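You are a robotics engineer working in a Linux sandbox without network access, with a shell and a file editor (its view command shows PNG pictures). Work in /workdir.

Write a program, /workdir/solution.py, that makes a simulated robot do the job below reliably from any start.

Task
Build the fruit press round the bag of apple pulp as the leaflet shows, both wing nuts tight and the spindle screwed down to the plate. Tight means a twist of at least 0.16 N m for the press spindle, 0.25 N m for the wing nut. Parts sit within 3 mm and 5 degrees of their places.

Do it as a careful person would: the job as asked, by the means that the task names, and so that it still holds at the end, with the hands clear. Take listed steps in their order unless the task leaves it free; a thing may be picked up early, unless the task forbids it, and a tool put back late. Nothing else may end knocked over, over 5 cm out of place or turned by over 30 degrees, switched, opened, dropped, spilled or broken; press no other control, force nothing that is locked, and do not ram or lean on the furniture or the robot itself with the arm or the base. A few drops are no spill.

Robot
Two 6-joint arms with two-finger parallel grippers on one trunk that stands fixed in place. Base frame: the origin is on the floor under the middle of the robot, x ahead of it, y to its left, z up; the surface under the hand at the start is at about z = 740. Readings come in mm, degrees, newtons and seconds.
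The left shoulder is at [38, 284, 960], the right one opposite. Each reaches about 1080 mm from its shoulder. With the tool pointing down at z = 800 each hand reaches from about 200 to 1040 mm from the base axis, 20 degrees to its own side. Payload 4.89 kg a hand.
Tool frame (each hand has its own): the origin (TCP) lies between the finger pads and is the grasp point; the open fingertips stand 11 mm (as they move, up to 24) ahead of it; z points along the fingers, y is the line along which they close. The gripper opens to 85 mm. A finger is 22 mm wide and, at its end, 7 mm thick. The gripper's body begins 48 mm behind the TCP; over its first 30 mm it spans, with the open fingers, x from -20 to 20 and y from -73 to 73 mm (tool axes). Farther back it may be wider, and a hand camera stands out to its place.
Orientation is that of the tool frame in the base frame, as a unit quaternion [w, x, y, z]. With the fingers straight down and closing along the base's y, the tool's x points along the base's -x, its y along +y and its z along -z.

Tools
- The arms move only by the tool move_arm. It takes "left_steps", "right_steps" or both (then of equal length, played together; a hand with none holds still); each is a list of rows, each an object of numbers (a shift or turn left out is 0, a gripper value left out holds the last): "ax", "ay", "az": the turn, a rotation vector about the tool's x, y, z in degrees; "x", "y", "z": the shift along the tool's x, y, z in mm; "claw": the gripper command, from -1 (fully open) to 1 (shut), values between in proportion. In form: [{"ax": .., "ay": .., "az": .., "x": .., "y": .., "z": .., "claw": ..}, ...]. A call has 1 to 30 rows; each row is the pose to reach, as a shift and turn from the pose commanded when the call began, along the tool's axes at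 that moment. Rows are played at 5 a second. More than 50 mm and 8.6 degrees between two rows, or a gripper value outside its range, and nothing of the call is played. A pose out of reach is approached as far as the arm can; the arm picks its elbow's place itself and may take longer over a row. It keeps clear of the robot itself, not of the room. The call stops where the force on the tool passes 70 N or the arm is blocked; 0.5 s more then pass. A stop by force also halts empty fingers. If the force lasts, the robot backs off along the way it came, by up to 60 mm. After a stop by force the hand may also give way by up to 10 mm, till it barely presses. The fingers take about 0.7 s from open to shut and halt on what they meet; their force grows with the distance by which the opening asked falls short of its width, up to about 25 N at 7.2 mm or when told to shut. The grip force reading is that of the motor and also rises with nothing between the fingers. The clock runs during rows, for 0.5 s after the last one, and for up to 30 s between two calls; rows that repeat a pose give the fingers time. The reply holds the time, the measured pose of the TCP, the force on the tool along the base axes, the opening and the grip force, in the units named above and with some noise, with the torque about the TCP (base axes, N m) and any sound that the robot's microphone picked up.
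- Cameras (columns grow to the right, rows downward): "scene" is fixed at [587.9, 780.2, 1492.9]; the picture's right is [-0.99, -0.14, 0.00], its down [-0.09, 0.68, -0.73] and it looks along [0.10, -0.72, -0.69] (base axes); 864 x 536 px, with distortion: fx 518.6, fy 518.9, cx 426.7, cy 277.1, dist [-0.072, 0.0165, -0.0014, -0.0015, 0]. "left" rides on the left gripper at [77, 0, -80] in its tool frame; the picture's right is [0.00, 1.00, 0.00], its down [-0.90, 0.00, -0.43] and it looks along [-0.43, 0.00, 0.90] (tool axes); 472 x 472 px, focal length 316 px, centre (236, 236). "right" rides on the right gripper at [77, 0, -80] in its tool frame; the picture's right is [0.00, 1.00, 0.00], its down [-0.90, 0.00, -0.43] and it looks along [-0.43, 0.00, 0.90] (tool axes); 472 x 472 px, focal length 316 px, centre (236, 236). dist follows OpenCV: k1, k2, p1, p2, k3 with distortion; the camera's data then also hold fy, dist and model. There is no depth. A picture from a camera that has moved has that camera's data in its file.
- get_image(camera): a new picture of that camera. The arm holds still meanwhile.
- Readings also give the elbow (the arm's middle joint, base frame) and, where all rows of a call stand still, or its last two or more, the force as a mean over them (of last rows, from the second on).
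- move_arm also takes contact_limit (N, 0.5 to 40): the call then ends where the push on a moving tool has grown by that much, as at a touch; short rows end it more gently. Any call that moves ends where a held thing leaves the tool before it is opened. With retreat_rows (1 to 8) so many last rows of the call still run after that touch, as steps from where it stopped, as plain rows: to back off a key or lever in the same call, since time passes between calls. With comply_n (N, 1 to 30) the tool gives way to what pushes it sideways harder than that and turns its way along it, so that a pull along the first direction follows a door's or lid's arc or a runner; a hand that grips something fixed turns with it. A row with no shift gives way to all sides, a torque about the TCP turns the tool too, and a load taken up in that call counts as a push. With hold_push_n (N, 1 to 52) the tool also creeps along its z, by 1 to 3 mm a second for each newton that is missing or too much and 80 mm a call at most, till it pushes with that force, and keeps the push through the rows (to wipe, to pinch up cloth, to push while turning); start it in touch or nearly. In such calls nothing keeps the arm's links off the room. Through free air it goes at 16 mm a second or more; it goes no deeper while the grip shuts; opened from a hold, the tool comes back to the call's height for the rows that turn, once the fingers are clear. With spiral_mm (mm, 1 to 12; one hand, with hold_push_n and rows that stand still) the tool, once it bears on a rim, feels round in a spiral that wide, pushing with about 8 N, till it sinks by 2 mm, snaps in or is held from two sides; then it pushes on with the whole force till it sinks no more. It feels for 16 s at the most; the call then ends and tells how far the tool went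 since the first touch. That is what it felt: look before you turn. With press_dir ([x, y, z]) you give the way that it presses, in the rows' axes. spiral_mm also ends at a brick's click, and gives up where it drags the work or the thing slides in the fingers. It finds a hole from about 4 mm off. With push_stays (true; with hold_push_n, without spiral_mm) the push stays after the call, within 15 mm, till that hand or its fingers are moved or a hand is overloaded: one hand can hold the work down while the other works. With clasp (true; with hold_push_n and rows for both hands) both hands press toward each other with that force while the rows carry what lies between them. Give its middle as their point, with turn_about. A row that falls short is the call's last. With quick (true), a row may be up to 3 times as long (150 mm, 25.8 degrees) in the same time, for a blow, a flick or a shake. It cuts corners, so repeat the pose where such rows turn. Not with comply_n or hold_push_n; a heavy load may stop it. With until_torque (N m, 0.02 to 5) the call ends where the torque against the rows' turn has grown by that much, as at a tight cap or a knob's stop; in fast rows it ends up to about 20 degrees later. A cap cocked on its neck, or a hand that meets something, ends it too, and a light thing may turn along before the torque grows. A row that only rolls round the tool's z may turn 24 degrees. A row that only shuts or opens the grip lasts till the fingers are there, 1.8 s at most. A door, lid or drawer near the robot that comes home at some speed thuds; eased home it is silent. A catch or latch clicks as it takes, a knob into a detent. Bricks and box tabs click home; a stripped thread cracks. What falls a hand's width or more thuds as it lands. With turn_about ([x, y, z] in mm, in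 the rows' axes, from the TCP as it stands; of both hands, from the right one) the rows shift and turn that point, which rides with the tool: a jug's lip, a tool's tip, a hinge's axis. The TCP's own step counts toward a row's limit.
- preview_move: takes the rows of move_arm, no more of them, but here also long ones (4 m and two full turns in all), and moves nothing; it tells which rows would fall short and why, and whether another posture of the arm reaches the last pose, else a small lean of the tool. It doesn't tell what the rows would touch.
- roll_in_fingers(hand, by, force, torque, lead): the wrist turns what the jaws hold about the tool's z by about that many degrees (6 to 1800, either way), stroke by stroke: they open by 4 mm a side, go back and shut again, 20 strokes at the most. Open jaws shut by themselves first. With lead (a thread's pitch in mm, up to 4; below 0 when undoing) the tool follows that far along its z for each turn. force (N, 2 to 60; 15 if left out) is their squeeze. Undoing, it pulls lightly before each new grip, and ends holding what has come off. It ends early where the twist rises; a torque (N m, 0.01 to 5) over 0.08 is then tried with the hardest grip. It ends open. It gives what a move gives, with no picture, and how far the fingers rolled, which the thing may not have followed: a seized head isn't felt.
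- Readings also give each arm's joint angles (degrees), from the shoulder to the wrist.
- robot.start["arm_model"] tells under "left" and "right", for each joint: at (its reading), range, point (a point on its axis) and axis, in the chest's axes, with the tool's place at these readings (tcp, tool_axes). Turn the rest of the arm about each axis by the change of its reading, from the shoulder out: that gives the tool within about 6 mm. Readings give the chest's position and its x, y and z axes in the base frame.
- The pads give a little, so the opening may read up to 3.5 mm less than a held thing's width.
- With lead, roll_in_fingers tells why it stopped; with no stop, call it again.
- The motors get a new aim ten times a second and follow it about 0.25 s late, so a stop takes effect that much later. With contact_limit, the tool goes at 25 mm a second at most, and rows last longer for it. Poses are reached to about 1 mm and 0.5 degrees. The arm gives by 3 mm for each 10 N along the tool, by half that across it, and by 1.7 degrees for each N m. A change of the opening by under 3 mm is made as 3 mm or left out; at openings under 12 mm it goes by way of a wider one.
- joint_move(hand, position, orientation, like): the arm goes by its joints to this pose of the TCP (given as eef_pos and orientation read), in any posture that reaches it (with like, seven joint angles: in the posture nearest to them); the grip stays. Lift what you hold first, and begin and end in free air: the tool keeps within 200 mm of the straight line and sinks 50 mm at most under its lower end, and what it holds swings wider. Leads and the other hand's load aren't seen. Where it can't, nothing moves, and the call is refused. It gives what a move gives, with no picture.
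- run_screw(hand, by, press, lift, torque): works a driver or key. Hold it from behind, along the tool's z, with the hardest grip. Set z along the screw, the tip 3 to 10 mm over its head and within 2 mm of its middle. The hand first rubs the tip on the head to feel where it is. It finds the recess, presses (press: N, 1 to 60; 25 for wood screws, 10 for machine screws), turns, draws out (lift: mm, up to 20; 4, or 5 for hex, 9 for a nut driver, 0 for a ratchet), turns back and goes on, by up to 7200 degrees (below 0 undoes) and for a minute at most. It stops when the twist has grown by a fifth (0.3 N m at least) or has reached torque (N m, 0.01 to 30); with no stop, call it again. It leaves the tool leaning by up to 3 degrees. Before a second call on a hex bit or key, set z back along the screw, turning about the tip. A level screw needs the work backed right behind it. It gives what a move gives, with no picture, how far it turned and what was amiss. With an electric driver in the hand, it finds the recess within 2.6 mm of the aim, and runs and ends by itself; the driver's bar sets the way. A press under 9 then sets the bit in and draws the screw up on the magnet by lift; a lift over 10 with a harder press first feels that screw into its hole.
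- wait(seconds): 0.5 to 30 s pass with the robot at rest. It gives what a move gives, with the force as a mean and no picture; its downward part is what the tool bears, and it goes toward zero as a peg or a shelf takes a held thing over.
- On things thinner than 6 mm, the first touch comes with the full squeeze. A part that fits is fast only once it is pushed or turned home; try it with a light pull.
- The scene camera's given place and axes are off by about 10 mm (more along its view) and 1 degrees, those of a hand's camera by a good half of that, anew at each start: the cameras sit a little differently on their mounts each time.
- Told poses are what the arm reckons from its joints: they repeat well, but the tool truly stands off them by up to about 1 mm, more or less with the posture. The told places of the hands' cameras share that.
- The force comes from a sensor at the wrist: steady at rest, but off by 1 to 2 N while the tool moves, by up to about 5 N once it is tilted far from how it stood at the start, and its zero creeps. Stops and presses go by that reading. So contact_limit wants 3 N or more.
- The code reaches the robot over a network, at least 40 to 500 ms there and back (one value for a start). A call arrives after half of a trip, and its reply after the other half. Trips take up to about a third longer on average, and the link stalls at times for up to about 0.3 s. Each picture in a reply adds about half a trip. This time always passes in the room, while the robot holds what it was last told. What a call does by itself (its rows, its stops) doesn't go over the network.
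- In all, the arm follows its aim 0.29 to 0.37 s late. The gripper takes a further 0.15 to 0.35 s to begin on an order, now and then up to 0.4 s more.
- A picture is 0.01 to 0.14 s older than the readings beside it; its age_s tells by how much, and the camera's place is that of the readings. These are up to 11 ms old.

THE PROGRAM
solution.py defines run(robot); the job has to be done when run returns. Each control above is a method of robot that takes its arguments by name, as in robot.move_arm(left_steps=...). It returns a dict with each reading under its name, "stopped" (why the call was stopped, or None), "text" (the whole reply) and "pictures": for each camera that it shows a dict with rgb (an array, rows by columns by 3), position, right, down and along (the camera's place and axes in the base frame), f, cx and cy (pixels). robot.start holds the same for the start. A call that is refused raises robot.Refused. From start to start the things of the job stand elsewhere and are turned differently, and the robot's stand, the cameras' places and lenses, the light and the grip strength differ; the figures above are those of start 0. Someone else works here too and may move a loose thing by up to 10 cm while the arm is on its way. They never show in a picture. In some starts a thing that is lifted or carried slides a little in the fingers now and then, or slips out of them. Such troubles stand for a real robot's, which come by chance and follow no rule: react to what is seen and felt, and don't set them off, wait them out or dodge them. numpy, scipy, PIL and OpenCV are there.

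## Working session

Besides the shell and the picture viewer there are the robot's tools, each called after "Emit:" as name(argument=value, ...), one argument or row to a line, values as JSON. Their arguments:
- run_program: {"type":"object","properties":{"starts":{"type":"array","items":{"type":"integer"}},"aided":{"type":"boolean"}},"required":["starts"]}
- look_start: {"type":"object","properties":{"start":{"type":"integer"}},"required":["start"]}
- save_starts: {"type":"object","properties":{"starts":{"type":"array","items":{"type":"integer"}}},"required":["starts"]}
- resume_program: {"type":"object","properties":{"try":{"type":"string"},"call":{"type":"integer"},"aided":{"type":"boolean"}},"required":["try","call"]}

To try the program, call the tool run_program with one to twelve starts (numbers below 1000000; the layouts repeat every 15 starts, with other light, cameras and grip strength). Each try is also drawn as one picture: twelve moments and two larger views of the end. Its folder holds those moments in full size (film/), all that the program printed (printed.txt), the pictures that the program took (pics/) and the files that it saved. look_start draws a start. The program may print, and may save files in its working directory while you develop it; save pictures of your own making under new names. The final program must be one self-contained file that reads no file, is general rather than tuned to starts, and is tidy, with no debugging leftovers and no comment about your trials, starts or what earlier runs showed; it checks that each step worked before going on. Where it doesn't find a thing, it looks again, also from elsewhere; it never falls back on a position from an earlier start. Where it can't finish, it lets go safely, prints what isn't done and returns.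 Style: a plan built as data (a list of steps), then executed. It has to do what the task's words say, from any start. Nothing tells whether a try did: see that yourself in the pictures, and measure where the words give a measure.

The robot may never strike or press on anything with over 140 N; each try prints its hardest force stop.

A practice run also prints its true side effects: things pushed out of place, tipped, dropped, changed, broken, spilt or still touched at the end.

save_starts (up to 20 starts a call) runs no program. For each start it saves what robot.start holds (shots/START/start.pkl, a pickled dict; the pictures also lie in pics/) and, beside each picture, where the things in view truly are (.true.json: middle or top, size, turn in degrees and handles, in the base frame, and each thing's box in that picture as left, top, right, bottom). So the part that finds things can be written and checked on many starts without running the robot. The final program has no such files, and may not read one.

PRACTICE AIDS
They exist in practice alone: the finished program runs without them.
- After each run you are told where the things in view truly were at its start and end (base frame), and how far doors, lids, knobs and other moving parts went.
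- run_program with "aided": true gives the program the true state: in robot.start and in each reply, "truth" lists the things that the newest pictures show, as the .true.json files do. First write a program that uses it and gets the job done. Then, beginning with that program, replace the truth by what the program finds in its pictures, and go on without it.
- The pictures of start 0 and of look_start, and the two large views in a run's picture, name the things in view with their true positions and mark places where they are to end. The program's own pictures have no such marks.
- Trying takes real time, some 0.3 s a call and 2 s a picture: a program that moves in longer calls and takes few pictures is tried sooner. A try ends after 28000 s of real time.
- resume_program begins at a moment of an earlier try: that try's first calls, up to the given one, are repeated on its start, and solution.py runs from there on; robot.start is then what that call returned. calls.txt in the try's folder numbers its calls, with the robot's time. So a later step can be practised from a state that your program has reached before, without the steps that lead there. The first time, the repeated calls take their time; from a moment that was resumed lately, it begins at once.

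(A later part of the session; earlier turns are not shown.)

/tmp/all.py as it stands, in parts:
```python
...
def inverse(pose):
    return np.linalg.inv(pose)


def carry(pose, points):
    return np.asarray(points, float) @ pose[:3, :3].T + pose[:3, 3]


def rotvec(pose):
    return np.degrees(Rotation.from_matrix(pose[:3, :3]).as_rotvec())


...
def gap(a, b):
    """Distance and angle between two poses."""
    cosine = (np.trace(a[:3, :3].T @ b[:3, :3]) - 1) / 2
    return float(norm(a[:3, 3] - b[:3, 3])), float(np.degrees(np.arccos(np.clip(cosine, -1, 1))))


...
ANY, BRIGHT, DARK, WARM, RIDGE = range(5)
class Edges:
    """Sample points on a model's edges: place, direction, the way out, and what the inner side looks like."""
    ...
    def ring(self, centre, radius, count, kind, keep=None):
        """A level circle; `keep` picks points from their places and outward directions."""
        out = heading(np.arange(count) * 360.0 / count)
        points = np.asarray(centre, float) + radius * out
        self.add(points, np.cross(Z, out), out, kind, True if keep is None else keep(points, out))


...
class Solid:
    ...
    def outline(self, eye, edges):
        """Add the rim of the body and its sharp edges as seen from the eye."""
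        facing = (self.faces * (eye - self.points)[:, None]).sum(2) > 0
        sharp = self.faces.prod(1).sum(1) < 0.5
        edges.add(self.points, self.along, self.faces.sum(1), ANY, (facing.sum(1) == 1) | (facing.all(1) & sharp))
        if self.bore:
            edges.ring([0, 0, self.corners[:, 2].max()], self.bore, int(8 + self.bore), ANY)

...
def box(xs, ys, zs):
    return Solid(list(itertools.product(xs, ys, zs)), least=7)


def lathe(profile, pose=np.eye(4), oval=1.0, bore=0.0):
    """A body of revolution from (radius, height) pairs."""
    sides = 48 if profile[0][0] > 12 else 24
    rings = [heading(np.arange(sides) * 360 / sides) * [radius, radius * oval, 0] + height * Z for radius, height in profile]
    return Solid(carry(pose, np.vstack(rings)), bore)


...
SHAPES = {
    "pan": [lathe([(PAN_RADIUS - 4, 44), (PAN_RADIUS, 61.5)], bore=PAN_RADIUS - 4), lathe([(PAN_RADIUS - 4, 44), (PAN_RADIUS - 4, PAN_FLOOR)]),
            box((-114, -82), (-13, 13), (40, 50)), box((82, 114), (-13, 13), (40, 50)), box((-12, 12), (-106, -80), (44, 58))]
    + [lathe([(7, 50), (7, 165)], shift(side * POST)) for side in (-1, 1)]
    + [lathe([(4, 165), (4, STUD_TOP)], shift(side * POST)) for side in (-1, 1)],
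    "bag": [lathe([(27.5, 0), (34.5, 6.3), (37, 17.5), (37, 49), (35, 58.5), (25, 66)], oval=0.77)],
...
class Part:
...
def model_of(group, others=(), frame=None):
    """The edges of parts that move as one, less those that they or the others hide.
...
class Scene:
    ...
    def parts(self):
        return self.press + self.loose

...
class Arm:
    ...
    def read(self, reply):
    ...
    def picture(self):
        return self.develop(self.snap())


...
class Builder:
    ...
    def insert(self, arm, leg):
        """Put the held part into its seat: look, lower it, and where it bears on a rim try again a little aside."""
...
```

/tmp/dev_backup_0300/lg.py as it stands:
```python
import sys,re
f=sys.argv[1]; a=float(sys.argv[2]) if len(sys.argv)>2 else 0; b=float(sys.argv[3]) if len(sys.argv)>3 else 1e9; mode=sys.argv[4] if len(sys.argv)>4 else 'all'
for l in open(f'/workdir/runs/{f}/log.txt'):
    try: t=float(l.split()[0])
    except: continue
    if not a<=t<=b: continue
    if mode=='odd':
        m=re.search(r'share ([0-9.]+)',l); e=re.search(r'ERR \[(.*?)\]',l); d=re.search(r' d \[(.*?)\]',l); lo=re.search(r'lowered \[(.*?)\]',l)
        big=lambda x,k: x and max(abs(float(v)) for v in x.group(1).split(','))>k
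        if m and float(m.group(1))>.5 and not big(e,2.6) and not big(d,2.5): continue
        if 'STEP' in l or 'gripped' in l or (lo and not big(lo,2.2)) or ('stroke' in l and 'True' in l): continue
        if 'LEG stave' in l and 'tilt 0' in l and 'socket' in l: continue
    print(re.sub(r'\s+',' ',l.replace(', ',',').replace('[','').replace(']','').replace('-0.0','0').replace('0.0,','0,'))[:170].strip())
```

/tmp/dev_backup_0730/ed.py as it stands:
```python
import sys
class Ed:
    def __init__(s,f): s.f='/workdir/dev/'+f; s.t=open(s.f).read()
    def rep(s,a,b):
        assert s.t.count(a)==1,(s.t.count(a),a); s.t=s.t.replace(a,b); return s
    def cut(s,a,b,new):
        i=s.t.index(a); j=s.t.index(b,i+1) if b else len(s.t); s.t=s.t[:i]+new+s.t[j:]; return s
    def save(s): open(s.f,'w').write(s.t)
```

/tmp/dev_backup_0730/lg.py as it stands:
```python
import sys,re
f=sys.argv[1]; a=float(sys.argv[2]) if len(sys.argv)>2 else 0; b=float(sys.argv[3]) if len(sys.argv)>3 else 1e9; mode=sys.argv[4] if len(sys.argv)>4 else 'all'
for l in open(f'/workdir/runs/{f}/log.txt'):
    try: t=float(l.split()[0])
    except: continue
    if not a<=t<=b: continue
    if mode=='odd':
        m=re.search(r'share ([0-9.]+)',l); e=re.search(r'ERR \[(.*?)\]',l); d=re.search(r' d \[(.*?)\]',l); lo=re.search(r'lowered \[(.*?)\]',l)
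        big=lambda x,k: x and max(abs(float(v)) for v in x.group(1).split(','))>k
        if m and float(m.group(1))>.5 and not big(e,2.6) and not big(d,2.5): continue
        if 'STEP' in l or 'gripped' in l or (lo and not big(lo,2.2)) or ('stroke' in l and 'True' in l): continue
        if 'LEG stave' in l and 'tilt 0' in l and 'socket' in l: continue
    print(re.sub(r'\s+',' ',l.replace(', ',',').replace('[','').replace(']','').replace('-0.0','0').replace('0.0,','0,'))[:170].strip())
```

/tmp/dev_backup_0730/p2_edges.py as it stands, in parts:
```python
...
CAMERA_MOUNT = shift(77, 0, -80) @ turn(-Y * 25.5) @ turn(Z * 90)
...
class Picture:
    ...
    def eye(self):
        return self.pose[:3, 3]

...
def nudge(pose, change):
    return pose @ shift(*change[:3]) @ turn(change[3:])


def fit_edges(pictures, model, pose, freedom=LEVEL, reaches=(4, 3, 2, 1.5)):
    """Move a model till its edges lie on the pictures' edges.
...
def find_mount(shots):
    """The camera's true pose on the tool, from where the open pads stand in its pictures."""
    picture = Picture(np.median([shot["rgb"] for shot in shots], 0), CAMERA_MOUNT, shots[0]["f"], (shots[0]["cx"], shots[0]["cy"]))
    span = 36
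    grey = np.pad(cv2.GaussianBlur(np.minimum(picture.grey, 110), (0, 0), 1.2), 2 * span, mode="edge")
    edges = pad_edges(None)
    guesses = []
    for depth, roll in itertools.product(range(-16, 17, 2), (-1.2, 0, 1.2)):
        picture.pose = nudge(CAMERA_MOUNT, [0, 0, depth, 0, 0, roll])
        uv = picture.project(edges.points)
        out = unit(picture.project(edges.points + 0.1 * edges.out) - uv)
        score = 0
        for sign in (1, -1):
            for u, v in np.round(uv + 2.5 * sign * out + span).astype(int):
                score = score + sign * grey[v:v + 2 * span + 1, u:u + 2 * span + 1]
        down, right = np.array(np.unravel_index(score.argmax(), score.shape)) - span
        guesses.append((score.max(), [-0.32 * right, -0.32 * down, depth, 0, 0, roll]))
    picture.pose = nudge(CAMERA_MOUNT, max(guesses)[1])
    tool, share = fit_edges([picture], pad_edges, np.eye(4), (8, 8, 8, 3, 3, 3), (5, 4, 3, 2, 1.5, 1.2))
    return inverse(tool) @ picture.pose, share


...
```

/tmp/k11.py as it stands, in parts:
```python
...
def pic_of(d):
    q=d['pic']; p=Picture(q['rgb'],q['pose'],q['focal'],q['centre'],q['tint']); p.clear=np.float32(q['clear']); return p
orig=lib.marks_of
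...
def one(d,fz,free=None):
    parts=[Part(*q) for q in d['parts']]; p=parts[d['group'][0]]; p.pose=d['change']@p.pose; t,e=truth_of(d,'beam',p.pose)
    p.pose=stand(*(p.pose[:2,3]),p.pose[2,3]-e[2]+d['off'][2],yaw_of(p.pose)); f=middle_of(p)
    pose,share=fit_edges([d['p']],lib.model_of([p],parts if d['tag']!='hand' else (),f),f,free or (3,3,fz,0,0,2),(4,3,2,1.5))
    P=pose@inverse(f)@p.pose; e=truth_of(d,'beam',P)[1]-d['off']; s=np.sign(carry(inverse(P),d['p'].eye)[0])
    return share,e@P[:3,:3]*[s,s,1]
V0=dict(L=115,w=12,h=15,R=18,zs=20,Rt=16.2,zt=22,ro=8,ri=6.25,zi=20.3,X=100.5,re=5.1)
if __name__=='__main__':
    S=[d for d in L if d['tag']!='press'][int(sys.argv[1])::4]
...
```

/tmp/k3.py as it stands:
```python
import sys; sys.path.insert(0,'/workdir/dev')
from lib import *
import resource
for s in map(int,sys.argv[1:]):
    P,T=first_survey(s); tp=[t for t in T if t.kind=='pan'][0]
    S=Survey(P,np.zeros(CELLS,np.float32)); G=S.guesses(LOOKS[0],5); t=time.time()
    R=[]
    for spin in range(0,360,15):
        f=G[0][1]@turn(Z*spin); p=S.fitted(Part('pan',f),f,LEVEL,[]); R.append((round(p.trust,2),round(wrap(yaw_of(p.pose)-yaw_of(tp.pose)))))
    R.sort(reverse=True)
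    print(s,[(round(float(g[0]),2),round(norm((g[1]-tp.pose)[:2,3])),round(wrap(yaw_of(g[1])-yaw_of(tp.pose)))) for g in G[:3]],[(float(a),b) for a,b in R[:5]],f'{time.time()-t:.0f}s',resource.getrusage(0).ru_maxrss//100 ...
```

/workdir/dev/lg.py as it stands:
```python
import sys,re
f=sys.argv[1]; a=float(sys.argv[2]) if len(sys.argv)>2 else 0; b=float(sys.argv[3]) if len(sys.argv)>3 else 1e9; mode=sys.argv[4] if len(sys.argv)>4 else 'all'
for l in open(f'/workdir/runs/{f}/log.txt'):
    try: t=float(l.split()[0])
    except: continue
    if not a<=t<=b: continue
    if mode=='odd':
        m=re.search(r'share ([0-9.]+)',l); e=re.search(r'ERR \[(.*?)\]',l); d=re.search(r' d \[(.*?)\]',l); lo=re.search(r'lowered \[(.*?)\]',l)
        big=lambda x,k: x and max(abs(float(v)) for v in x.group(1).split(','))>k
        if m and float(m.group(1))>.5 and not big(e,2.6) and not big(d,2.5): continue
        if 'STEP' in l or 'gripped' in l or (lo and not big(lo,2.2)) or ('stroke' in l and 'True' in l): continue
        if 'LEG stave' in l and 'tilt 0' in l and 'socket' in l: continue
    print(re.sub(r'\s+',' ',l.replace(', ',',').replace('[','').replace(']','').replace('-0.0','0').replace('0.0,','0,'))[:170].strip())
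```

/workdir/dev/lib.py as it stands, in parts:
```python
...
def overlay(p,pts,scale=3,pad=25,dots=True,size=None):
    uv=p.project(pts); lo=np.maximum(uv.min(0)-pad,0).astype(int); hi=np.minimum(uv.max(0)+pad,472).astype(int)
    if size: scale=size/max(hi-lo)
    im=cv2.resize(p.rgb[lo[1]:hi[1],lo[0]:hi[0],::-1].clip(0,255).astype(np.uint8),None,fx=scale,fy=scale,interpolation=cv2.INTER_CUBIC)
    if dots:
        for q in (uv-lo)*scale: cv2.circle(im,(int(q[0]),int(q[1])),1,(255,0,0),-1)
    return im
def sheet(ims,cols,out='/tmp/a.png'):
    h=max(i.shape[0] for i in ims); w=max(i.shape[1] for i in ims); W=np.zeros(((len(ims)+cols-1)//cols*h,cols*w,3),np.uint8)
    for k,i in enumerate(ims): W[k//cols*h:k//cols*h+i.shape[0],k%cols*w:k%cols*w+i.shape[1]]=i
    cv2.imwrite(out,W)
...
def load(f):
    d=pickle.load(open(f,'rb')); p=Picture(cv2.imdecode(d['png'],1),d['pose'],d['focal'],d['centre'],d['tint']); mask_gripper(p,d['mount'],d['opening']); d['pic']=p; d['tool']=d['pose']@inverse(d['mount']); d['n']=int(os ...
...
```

```bash
cd /workdir/dev; export OMP_NUM_THREADS=1; cat > /tmp/k13.py <<'E'
exec(open('/tmp/k11.py').read().split("if __name__")[0])
v=dict(L=115.2,w=12,h=15,R=18,zs=20,Rt=16.1,zt=22.2,ro=7.9,ri=6.4,zi=20.5,X=100.6,re=5.0)
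def setv(top,outer,inner,ends,n=12):
    lib.SHAPES['beam']=[box((-v['L'],v['L']),(-v['w'],v['w']),(0,v['h'])),lathe([(v['R'],0),(v['R'],v['zs']),(v['Rt'],v['zt'])],bore=v['ro']*outer)]
    def marks(kind,eye):
        if kind!='beam': return orig(kind,eye)
        e=Edges()
        for s in lib.SHAPES['beam']: s.outline(eye,e)
        if top: e.ring([0,0,v['zt']],v['Rt'],32,ANY)
        if inner is not None: e.ring([0,0,v['zi']+(0 if outer else 1.4)],v['ri'],18,inner)
        for side in (-1,1): e.ring([side*v['X'],0,v['h']],v['re'],n,ends)
        return e
    lib.marks_of=marks
for tag in sys.argv[1:]:
  S=[d for d in L if d['tag']==tag]
  for d in S: d['p']=pic_of(d)
  for a in ((1,1,ANY,ANY),(0,1,ANY,ANY),(0,1,DARK,ANY),(0,1,DARK,DARK),(1,1,DARK,DARK),(0,1,None,DARK),(1,1,None,DARK),(0,1,DARK,DARK,24)):
    setv(*a)
    R=[one(d,0,(3,3,.5,0,0,2)) for d in S]; E=np.array([r[1] for r in R]); o=np.argsort(-abs(E[:,0]))[:3]
    print(tag,a,'share %.2f'%np.mean([r[0] for r in R]),'mean',E.mean(0),'sd',E.std(0),[(S[i]['f'].replace('/looks/',':')[:16],round(E[i,0],1)) for i in o],flush=True)
  for d in S: del d['p']
E
(python /tmp/k13.py part press > /tmp/s1.txt & python /tmp/k13.py hand > /tmp/s2.txt; wait); cat /tmp/s1.txt /tmp/s2.txt | sed 's/np.float64//g'
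```

```text
part (1, 1, 0, 0) share 0.90 mean [-0.17 -0.08  0.18] sd [0.4  0.41 0.28] [('026_start14:123_', (-1.9)), ('026_start14:126_', (-1.2)), ('027_start35:153_', (-0.8))]
part (0, 1, 0, 0) share 0.91 mean [-0.1  -0.08  0.25] sd [0.41 0.41 0.27] [('026_start14:123_', (-1.9)), ('026_start14:126_', (-1.0)), ('027_start35:153_', (-0.8))]
part (0, 1, 2, 0) share 0.91 mean [-0.09 -0.08  0.25] sd [0.41 0.41 0.27] [('026_start14:123_', (-1.9)), ('026_start14:126_', (-1.0)), ('027_start35:153_', (-0.8))]
part (0, 1, 2, 2) share 0.90 mean [-0.12 -0.08  0.23] sd [0.41 0.41 0.27] [('026_start14:123_', (-1.9)), ('026_start14:126_', (-1.1)), ('027_start35:153_', (-0.8))]
part (1, 1, 2, 2) share 0.89 mean [-0.18 -0.08  0.16] sd [0.41 0.41 0.28] [('026_start14:123_', (-1.9)), ('026_start14:126_', (-1.3)), ('027_start35:153_', (-0.8))]
part (0, 1, None, 2) share 0.90 mean [-0.15 -0.08  0.24] sd [0.43 0.41 0.27] [('026_start14:123_', (-1.9)), ('026_start14:126_', (-1.3)), ('027_start35:153_', (-0.8))]
part (1, 1, None, 2) share 0.89 mean [-0.2  -0.08  0.19] sd [0.42 0.41 0.28] [('026_start14:123_', (-1.9)), ('026_start14:126_', (-1.4)), ('026_start23:108_', (-0.9))]
part (0, 1, 2, 2, 24) share 0.89 mean [-0.14 -0.08  0.21] sd [0.42 0.41 0.3 ] [('026_start14:123_', (-1.9)), ('026_start14:126_', (-1.1)), ('027_start35:153_', (-0.9))]
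press (1, 1, 0, 0) share 0.80 mean [-0.1   0.01 -0.09] sd [0.93 0.56 0.18] [('030_start105:179', (6.0)), ('030_start105:205', (1.8)), ('026_start27:122_', (-1.6))]
press (0, 1, 0, 0) share 0.82 mean [-0.09  0.03 -0.07] sd [0.88 0.54 0.2 ] [('030_start105:179', (5.4)), ('026_start27:122_', (-1.5)), ('030_start105:205', (1.4))]
press (0, 1, 2, 0) share 0.81 mean [-0.09  0.03 -0.07] sd [0.86 0.54 0.2 ] [('030_start105:179', (5.4)), ('026_start27:122_', (-1.5)), ('030_start105:205', (1.4))]
press (0, 1, 2, 2) share 0.81 mean [-0.09  0.03 -0.07] sd [0.86 0.54 0.2 ] [('030_start105:179', (5.4)), ('026_start27:122_', (-1.5)), ('030_start105:205', (1.4))]
press (1, 1, 2, 2) share 0.79 mean [-0.1   0.01 -0.09] sd [0.92 0.56 0.18] [('030_start105:179', (5.9)), ('030_start105:205', (1.8)), ('026_start27:122_', (-1.6))]
press (0, 1, None, 2) share 0.81 mean [-0.18  0.03 -0.07] sd [0.97 0.54 0.21] [('030_start105:179', (5.4)), ('027_start33:170_', (-2.1)), ('027_start33:169_', (-2.1))]
press (1, 1, None, 2) share 0.80 mean [-0.09  0.02 -0.09] sd [0.91 0.54 0.19] [('030_start105:179', (5.8)), ('030_start105:205', (1.8)), ('026_start27:122_', (-1.6))]
press (0, 1, 2, 2, 24) share 0.81 mean [-0.09  0.03 -0.07] sd [0.86 0.54 0.2 ] [('030_start105:179', (5.4)), ('026_start27:122_', (-1.5)), ('030_start105:205', (1.4))]
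hand (1, 1, 0, 0) share 0.80 mean [-0.08 -0.01 -0.16] sd [1.36 0.5  0.33] [('027_start39:128_', (4.5)), ('030_start114:134', (4.2)), ('030_start114:133', (4.1))]
hand (0, 1, 0, 0) share 0.81 mean [-0.1  -0.01 -0.06] sd [1.2  0.5  0.34] [('030_start114:133', (4.4)), ('030_start114:134', (4.1)), ('027_start39:128_', (3.9))]
hand (0, 1, 2, 0) share 0.80 mean [-0.13 -0.01 -0.06] sd [1.07 0.5  0.34] [('030_start114:133', (4.5)), ('030_start114:136', (3.3)), ('027_start39:128_', (3.0))]
hand (0, 1, 2, 2) share 0.80 mean [-0.2  -0.01 -0.06] sd [1.   0.5  0.34] [('030_start114:133', (4.5)), ('030_start114:136', (3.3)), ('030_start114:134', (2.7))]
hand (1, 1, 2, 2) share 0.79 mean [-0.19 -0.01 -0.19] sd [1.27 0.5  0.35] [('027_start39:128_', (4.5)), ('030_start114:134', (4.2)), ('030_start114:133', (4.1))]
hand (0, 1, None, 2) share 0.81 mean [-0.12 -0.01 -0.06] sd [1.01 0.51 0.35] [('030_start114:133', (4.4)), ('030_start114:136', (3.6)), ('030_start114:134', (2.7))]
hand (1, 1, None, 2) share 0.80 mean [-0.15 -0.01 -0.18] sd [1.26 0.5  0.36] [('027_start39:128_', (4.5)), ('030_start114:134', (4.2)), ('030_start114:133', (4.1))]
hand (0, 1, 2, 2, 24) share 0.80 mean [-0.18 -0.   -0.04] sd [1.   0.5  0.38] [('030_start114:133', (4.5)), ('030_start114:136', (3.3)), ('030_start114:134', (2.7))]
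```

```bash
cd /workdir/dev; export OMP_NUM_THREADS=1; python lg.py 030_start105 1749 1900 all | cut -c1-170 | grep -v "TEXT\|lowered" | head -40;  cat > /tmp/k8.py <<'E'
import sys; sys.path.insert(0,'/workdir/dev')
from lib import *
ims=[]
for f in sys.argv[2:]:
    d=load(glob.glob(f'/workdir/runs/{sys.argv[1]}/looks/{f}*.pkl')[0]); parts=[Part(*q) for q in d['parts']]; p=parts[d['group'][0]]; p.pose=d['change']@p.pose; m=model_of([p],parts)
    ims.append(overlay(d['pic'],carry(p.pose,m(carry(inverse(p.pose),d['pic'].eye)).points),pad=24,size=620))
sheet(ims,2)
E
python /tmp/k8.py 030_start105 178_hand 179_press 179_hand 205_press
```

```text
1749 LEG spindle right tilt 27 w 12 900.2,-1.4,749.4 -> the spindle in the beam
1755 #146 part spindle share 0.51 d 0.2,-3.2,0.5 a 0,-0.2,3.7 ERR -3.0,-3.0,4.4 y4 tilt 87.0/87
1758 #147 part spindle share 0.59 d 0,-0.2,0.1 a 0,0,0.9 ERR -3.4,-3.3,4.5 y5 tilt 87.0/87
1765 gripped 12.2 of 12 at 0.3,-0.3,0 F -0.6,-0.4,1.0
1776 #148 hand spindle share 0.24 d 0.1,0.1,0.1 a 0.8,0,-0.4 ERR 1.8,-3.3,3.2 y-7 tilt 0.3/0
1776 #148 press beam share 0.76 d 0,0.4,-0.1 a 0,0,0 ERR 0.5,0.1,-0.1 y1 tilt 0.0/0
1788 #149 hand spindle share 0.22 d 0.2,-0.1,0.3 a 1.1,0,-0.6 ERR 1.9,-3.2,3.3 y-7 tilt 0.3/1
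1788 #149 press beam share 0.67 d 0.5,0.5,-0.1 a 0,0,0 ERR 1.0,0.5,-0.1 y1 tilt 0.0/0
1806 pull -0.5
1808 pull 0.42
1809 pull 0.46
1811 pull 0.43
1813 pull 0.42
1826 pull -0.97
1828 pull 0.24
1829 pull 0.28
1831 pull 0.3
1833 pull 0.24
1846 pull -0.83
1848 pull 0.35
1850 pull 0.36
1852 pull 0.35
1854 pull 0.31
1867 pull -0.75
1869 pull 0.03
1870 pull 0.17
1872 pull 0.3
1874 pull 0.34
1890 pull -0.6
1892 pull 0.44
1894 pull 0.52
1895 pull 0.49
1897 pull 0.43
```

View /tmp/a.png

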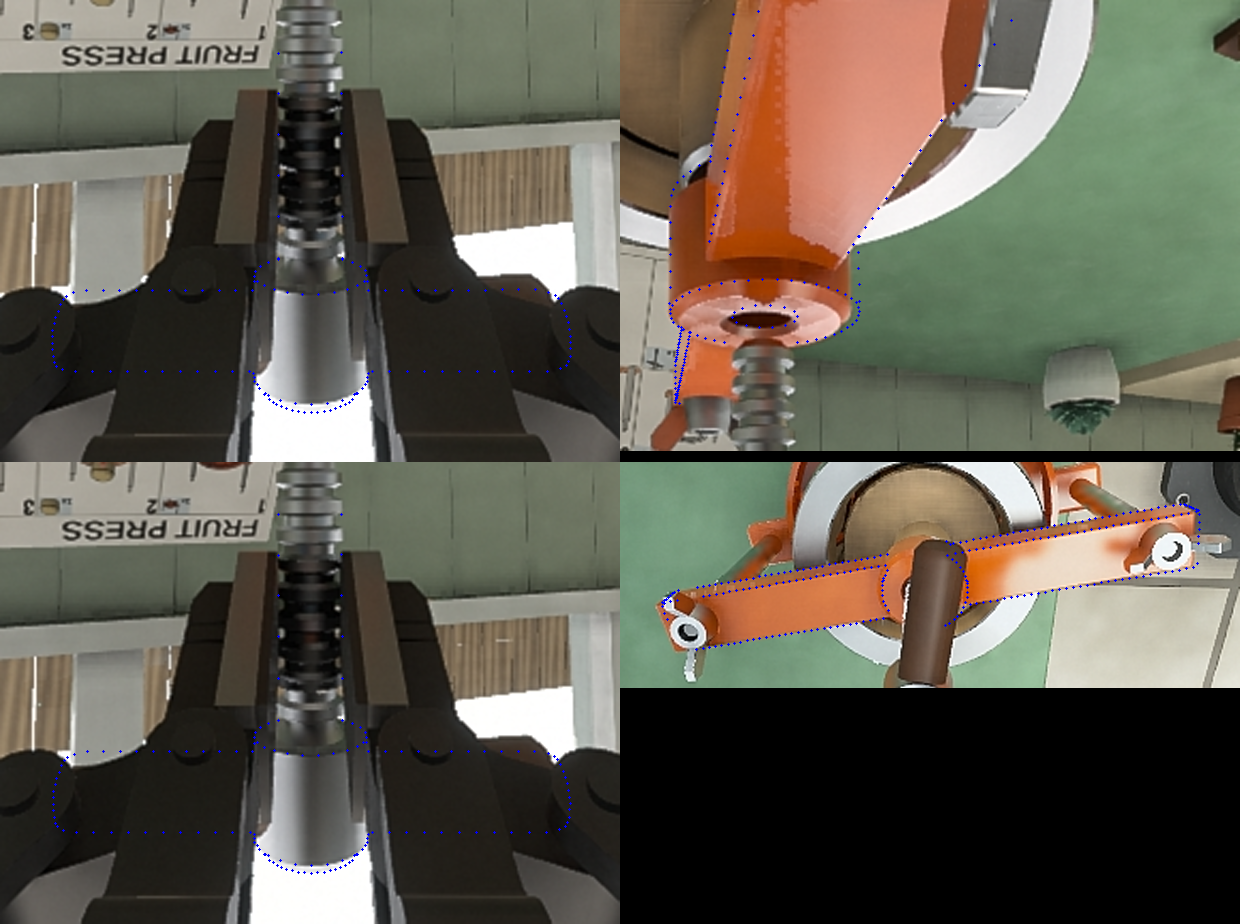

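```bash
cd /workdir/dev; cat drops.py; python drops.py 023 024 026 027 028 030 2>&1 | cut -c1-220
```

```text
import sys,re,glob
for run in sys.argv[1].split(','):
  for f in sorted(glob.glob(f'/workdir/runs/{run}_start*/log.txt')):
    L=open(f).read().split('\n')
    for i,l in enumerate(L):
        if 'TROUBLE' in l and 'left the fingers' in l:
            leg=[x for x in L[:i] if ' LEG ' in x][-1]; g=[x for x in L[:i] if 'gripped' in x][-1].split()[0]
            row=[re.search(r'row (\d+)',x).group(1) for x in L[i-3:i] if 'stopped in row' in x]
            print(f.split('/')[-2],re.sub(r'\s+',' ',leg)[:95],'| dt',int(l.split()[0])-int(g),'row',row,'thud' if any('thud' in x for x in L[i-3:i+2]) else '', l.split('|')[1][:45] if 'travel' not in l else '')
023_start17  547 LEG stave left tilt 0 w 10 [855.2, 325.1, 832.0] -> stave 7 in its socket | dt 4 row ['9'] thud 
023_start17  835 LEG stave left tilt 45 w 30 [843.6, 478.0, 744.5] -> [915.0, 280.0, 832.0] | dt 8 row ['28']  
023_start20  269 LEG stave left tilt 0 w 10 [850.1, 303.0, 739.5] -> stave 3 in its socket | dt 6 row ['20'] thud 
023_start20  710 LEG stave left tilt 0 w 10 [647.4, 483.8, 740.0] -> stave 8 in its socket | dt 6 row ['20'] thud 
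023_start24  429 LEG stave left tilt 0 w 10 [750.6, 713.4, 739.9] -> stave 5 in its socket | dt 5 row ['14'] thud 
023_start25  79 LEG stave left tilt 0 w 10 [734.8, 214.9, 739.1] -> [825.0, 25.0, 740.0] | dt 3 row ['6']  
023_start26  89 LEG bag right tilt 12 w 57 [796.2, -119.5, 745.6] -> the bag in the pan | dt 4 row ['6']  
023_start26  463 LEG stave left tilt 0 w 10 [642.9, 397.1, 739.8] -> stave 5 in its socket | dt 3 row ['6'] thud 
```

```bash
cd /workdir/dev; python drops.py 024,026,027,028,030 2>&1 | cut -c1-200; grep -c "LEG" /workdir/runs/0{24,26,28}_start*/log.txt | awk -F: '{s+=$2; n++} END {print s,n}'; grep -h "TROUBLE" /workdir/runs/0{24,26,27,28,30}_start*/log.txt | grep -v "practice\|is to be had\|not to be seen" | sed 's/^ *[0-9]* TROUBLE //' | sort | uniq -c | sort -rn
```

```text
024_start13  806 LEG beam right tilt 0 w 36 [666.2, -378.7, 740.0] -> the beam on the posts | dt 4 row ['9'] thud 
024_start13  1274 LEG nut right tilt 0 w 16.5 [759.2, -434.7, 740.0] -> wing nut 2 on its post | dt 3 row ['5']  
024_start27  557 LEG hoop left tilt 0 w 20 [972.0, 533.6, 740.0] -> the hoop on the staves | dt 5 row ['17'] thud 
024_start5  412 LEG stave left tilt 0 w 10 [905.9, 353.5, 738.9] -> stave 7 in its socket | dt 3 row ['6']  
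026_start14  127 LEG bag left tilt 12 w 57 [805.2, -84.7, 746.2] -> the bag in the pan | dt 4 row ['6']  
026_start21  946 LEG nut left tilt 0 w 16.5 [733.3, -117.7, 928.0] -> wing nut 2 on its post | dt 2 row ['4']  
026_start24  936 LEG nut right tilt 12 w 16.5 [879.5, -192.7, 740.0] -> [870.0, 100.0, 740.0] | dt 3 row ['8']  
026_start25  753 LEG nut left tilt 0 w 16.5 [716.2, -61.6, 740.0] -> wing nut 1 on its post | dt 4 row ['10']  
026_start26  244 LEG stave left tilt 0 w 10 [913.0, 327.3, 739.7] -> stave 3 in its socket | dt 4 row ['9'] thud 
026_start26  753 LEG nut right tilt 0 w 16.5 [894.1, -301.7, 740.0] -> wing nut 1 on its post | dt 6 row ['14']  
026_start27  585 LEG beam left tilt 0 w 36 [645.5, -231.2, 740.0] -> the beam on the posts | dt 4 row ['8']  
028_start40  411 LEG stave left tilt 0 w 10 [694.8, 470.8, 739.2] -> stave 5 in its socket | dt 3 row ['9']  
028_start42  1407 LEG spindle right tilt 24 w 20 [900.9, -211.2, 746.0] -> the spindle in the beam | dt 2 row ['6']   send < play < line < take < carry_out < fit
028_start44  533 LEG hoop left tilt 0 w 20 [939.3, 392.3, 740.0] -> the hoop on the staves | dt 4 row ['8']  
028_start46  494 LEG stave left tilt 38 w 30 [786.3, 259.6, 743.4] -> [855.0, 205.0, 832.0] | dt 5 row ['13']  
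028_start47  135 LEG bag left tilt 12 w 57 [814.8, -95.1, 745.8] -> the bag in the pan | dt 4 row ['7']  
028_start47  494 LEG bag right tilt 26 w 74 [788.5, -99.2, 771.5] -> [855.0, 25.0, 740.0] | dt 2 row [] thud  send < play < line < take < carry_out < fit
028_start51  573 LEG nut right tilt 0 w 16.5 [781.8, -376.1, 740.0] -> wing nut 1 on its post | dt 7 row ['25']  
030_start114  1030 LEG beam left tilt 12 w 36 [750.9, -251.1, 740.0] -> the beam on the posts | dt 96 row ['3', '4']   send < play < line < rise < insert < carry_o
030_start114  1234 LEG beam left tilt 6 w 36 [811.9, 251.0, 919.8] -> the beam on the posts | dt 3 row ['2']   send < play < _dropping < insert < carry_out
620 36
     17 the bag is not where it should be | look_at < take < carry_out < fit
     15 the fingers did not get their hold | close_on < take < carry_out < fit
      8 the spindle does not go into its seat | insert < carry_out < fit
      5 the nut has left the fingers | send < play < move < travel < insert < carry_out < fit
      4 the plate is not where it should be | look_at < take < carry_out < fit
      4 the nut is not where it should be | look_at < take < carry_out < fit
      3 there is no free way for the arm | route < travel < _dropping < screw
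      3 the stave has left the fingers | send < play < move < travel < insert < carry_out < fit
      3 the press is not where it was | look_at_press < pull_pan < bring_pan
      3 the press is not where it was | look_at_press < measure_press < pull_pan < uncover < fit
      2 the hoop has left the fingers | send < play < move < travel < insert < carry_out < fit
      2 the beam is not where it should be | look_at < take < carry_out < fit
      2 the beam has left the fingers | send < play < move < travel < insert < carry_out < fit
      2 the bag has left the fingers | send < play < move < travel < insert < carry_out < fit
      1 the stave has left the fingers | send < play < move < travel < set_down < carry_out < fit
      1 the spindle is not where it should be | look_at < take < carry_out < fit
      1 the spindle is not where it should be | look_at < screw
      1 the spindle has left the fingers | send < play < line < take < carry_out < fit
      1 the right arm did not get where it was sent | move < travel < pictures_from_above < survey < recover
      1 the press is not where it was | look_at_press < line_up < insert < carry_out < fit
      1 the press is not where it was | look_at_press < bring_pan
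      1 the nut is not where it should be | look_at < take < carry_out < bring_pan
      1 the nut has left the fingers | send < play < move < travel < set_down < carry_out < fit
      1 the left arm did not get where it was sent | move < travel < _dropping < set_down < carry_out < uncover < fit
      1 the beam has left the fingers | send < play < line < rise < insert < carry_out < fit
      1 the beam has left the fingers | send < play < _dropping < insert < carry_out < fit
      1 the bag is not where it should be | look_at < check_seat < carry_out < fit
      1 the bag has left the fingers | send < play < line < take < carry_out < fit
```

```bash
cd /workdir/dev; export OMP_NUM_THREADS=1; cp -r /workdir/dev/p[0-9]_*.py /tmp/; mkdir -p /tmp/dev_backup_1200 && cp p[0-9]_*.py /tmp/dev_backup_1200/; rm /tmp/p[0-9]_*.py; python - <<'E'
from ed import Ed
Ed('p2_edges.py').rep('''    for depth, roll in itertools.product(range(-16, 17, 2), (-1.2, 0, 1.2)):''','''    for depth, roll in itertools.product(range(-28, 29, 2), (-1.2, 0, 1.2)):''').rep('''    picture.pose = nudge(CAMERA_MOUNT, max(guesses)[1])
    tool, share = fit_edges([picture], pad_edges, np.eye(4), (8, 8, 8, 3, 3, 3), (5, 4, 3, 2, 1.5, 1.2))
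    return inverse(tool) @ picture.pose, share
''','''    mounts = []
    for _, guess in sorted(guesses, reverse=True)[:24]:
        picture.pose = nudge(CAMERA_MOUNT, guess)
        tool, share = fit_edges([picture], pad_edges, np.eye(4), (8, 8, 8, 3, 3, 3), (5, 4, 3, 2, 1.5, 1.2))
        mounts.append((inverse(tool) @ picture.pose, share))
        if share > 0.96:
            break
    return max(mounts, key=lambda mount: mount[1])
''').save()
E
cat > /tmp/k14.py <<'E'
import sys; sys.path.insert(0,'/workdir/dev')
from lib import *
for f in sorted(glob.glob('/workdir/dev/first/*.pkl')):
    out,T=pickle.load(open(f,'rb')); row=os.path.basename(f); new=[]
    for m,S0 in out:
        S=[dict(x,rgb=cv2.imdecode(np.frombuffer(x['rgb'],np.uint8),1)[...,::-1]) for x in S0]; t=time.time(); m2,sh=find_mount(S); e=inverse(CAMERA_MOUNT)@m2
        row+=f'  {e[:3,3].round(1)} {rotvec(e).round(1)} {sh:.2f} d{gap(m,m2)[0]:.1f} {time.time()-t:.1f}s'; new.append((m2,S0))
    print(row); pickle.dump((new,T),open(f,'wb'))
E
python /tmp/k14.py; python /tmp/k3.py 100
```

```text
100 [(0.48, 4, -46), (0.45, 18, 95), (0.44, 29, -127)] [(0.37, 0), (0.34, 180), (0.18, 133), (0.18, 90), (0.18, 14)] 19s 291 MBTraceback (most recent call last):
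  File "/tmp/k14.py", line 6, in <module>
    S=[dict(x,rgb=cv2.imdecode(np.frombuffer(x['rgb'],np.uint8),1)[...,::-1]) for x in S0]; t=time.time(); m2,sh=find_mount(S); e=inverse(CAMERA_MOUNT)@m2
                                                                                                                 ~~~~~~~~~~^^^
  File "/tmp/all.py", line 333, in find_mount
    score = score + sign * grey[v:v + 2 * span + 1, u:u + 2 * span + 1]
            ~~~~~~^~~~~~~~~~~~~~~~~~~~~~~~~~~~~~~~~~~~~~~~~~~~~~~~~~~~~
ValueError: operands could not be broadcast together with shapes (73,73) (69,73) 
```

```bash
cd /workdir; ls dev; wc -l dev/p*.py
```

```text
build.py
devhook.py
drops.py
e1.py
e10.py
e11.py
e12.py
e2.py
e3.py
e4.py
e5.py
e6.py
e7.py
e8.py
e9.py
ed.py
ends.py
fing.py
first
fit0.py
geo.py
lay.py
lg.py
lib.py
lib0.py
meas.py
mont.py
mounts.pkl
options.json
p1_base.py
p2_edges.py
p3_parts.py
p4_see.py
p5_plan.py
p6_arm.py
p7_job.py
stats.py
sv.py
t_again.py
t_drop.py
t_find.py
t_first.py
t_hand.py
t_maps.py
t_moved.py
t_plan.py
t_smoke.py
x_arm.py
x_vis.py
   152 dev/p1_base.py
   211 dev/p2_edges.py
   110 dev/p3_parts.py
   408 dev/p4_see.py
   584 dev/p5_plan.py
   143 dev/p6_arm.py
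   566 dev/p7_job.py
  2174 total
```

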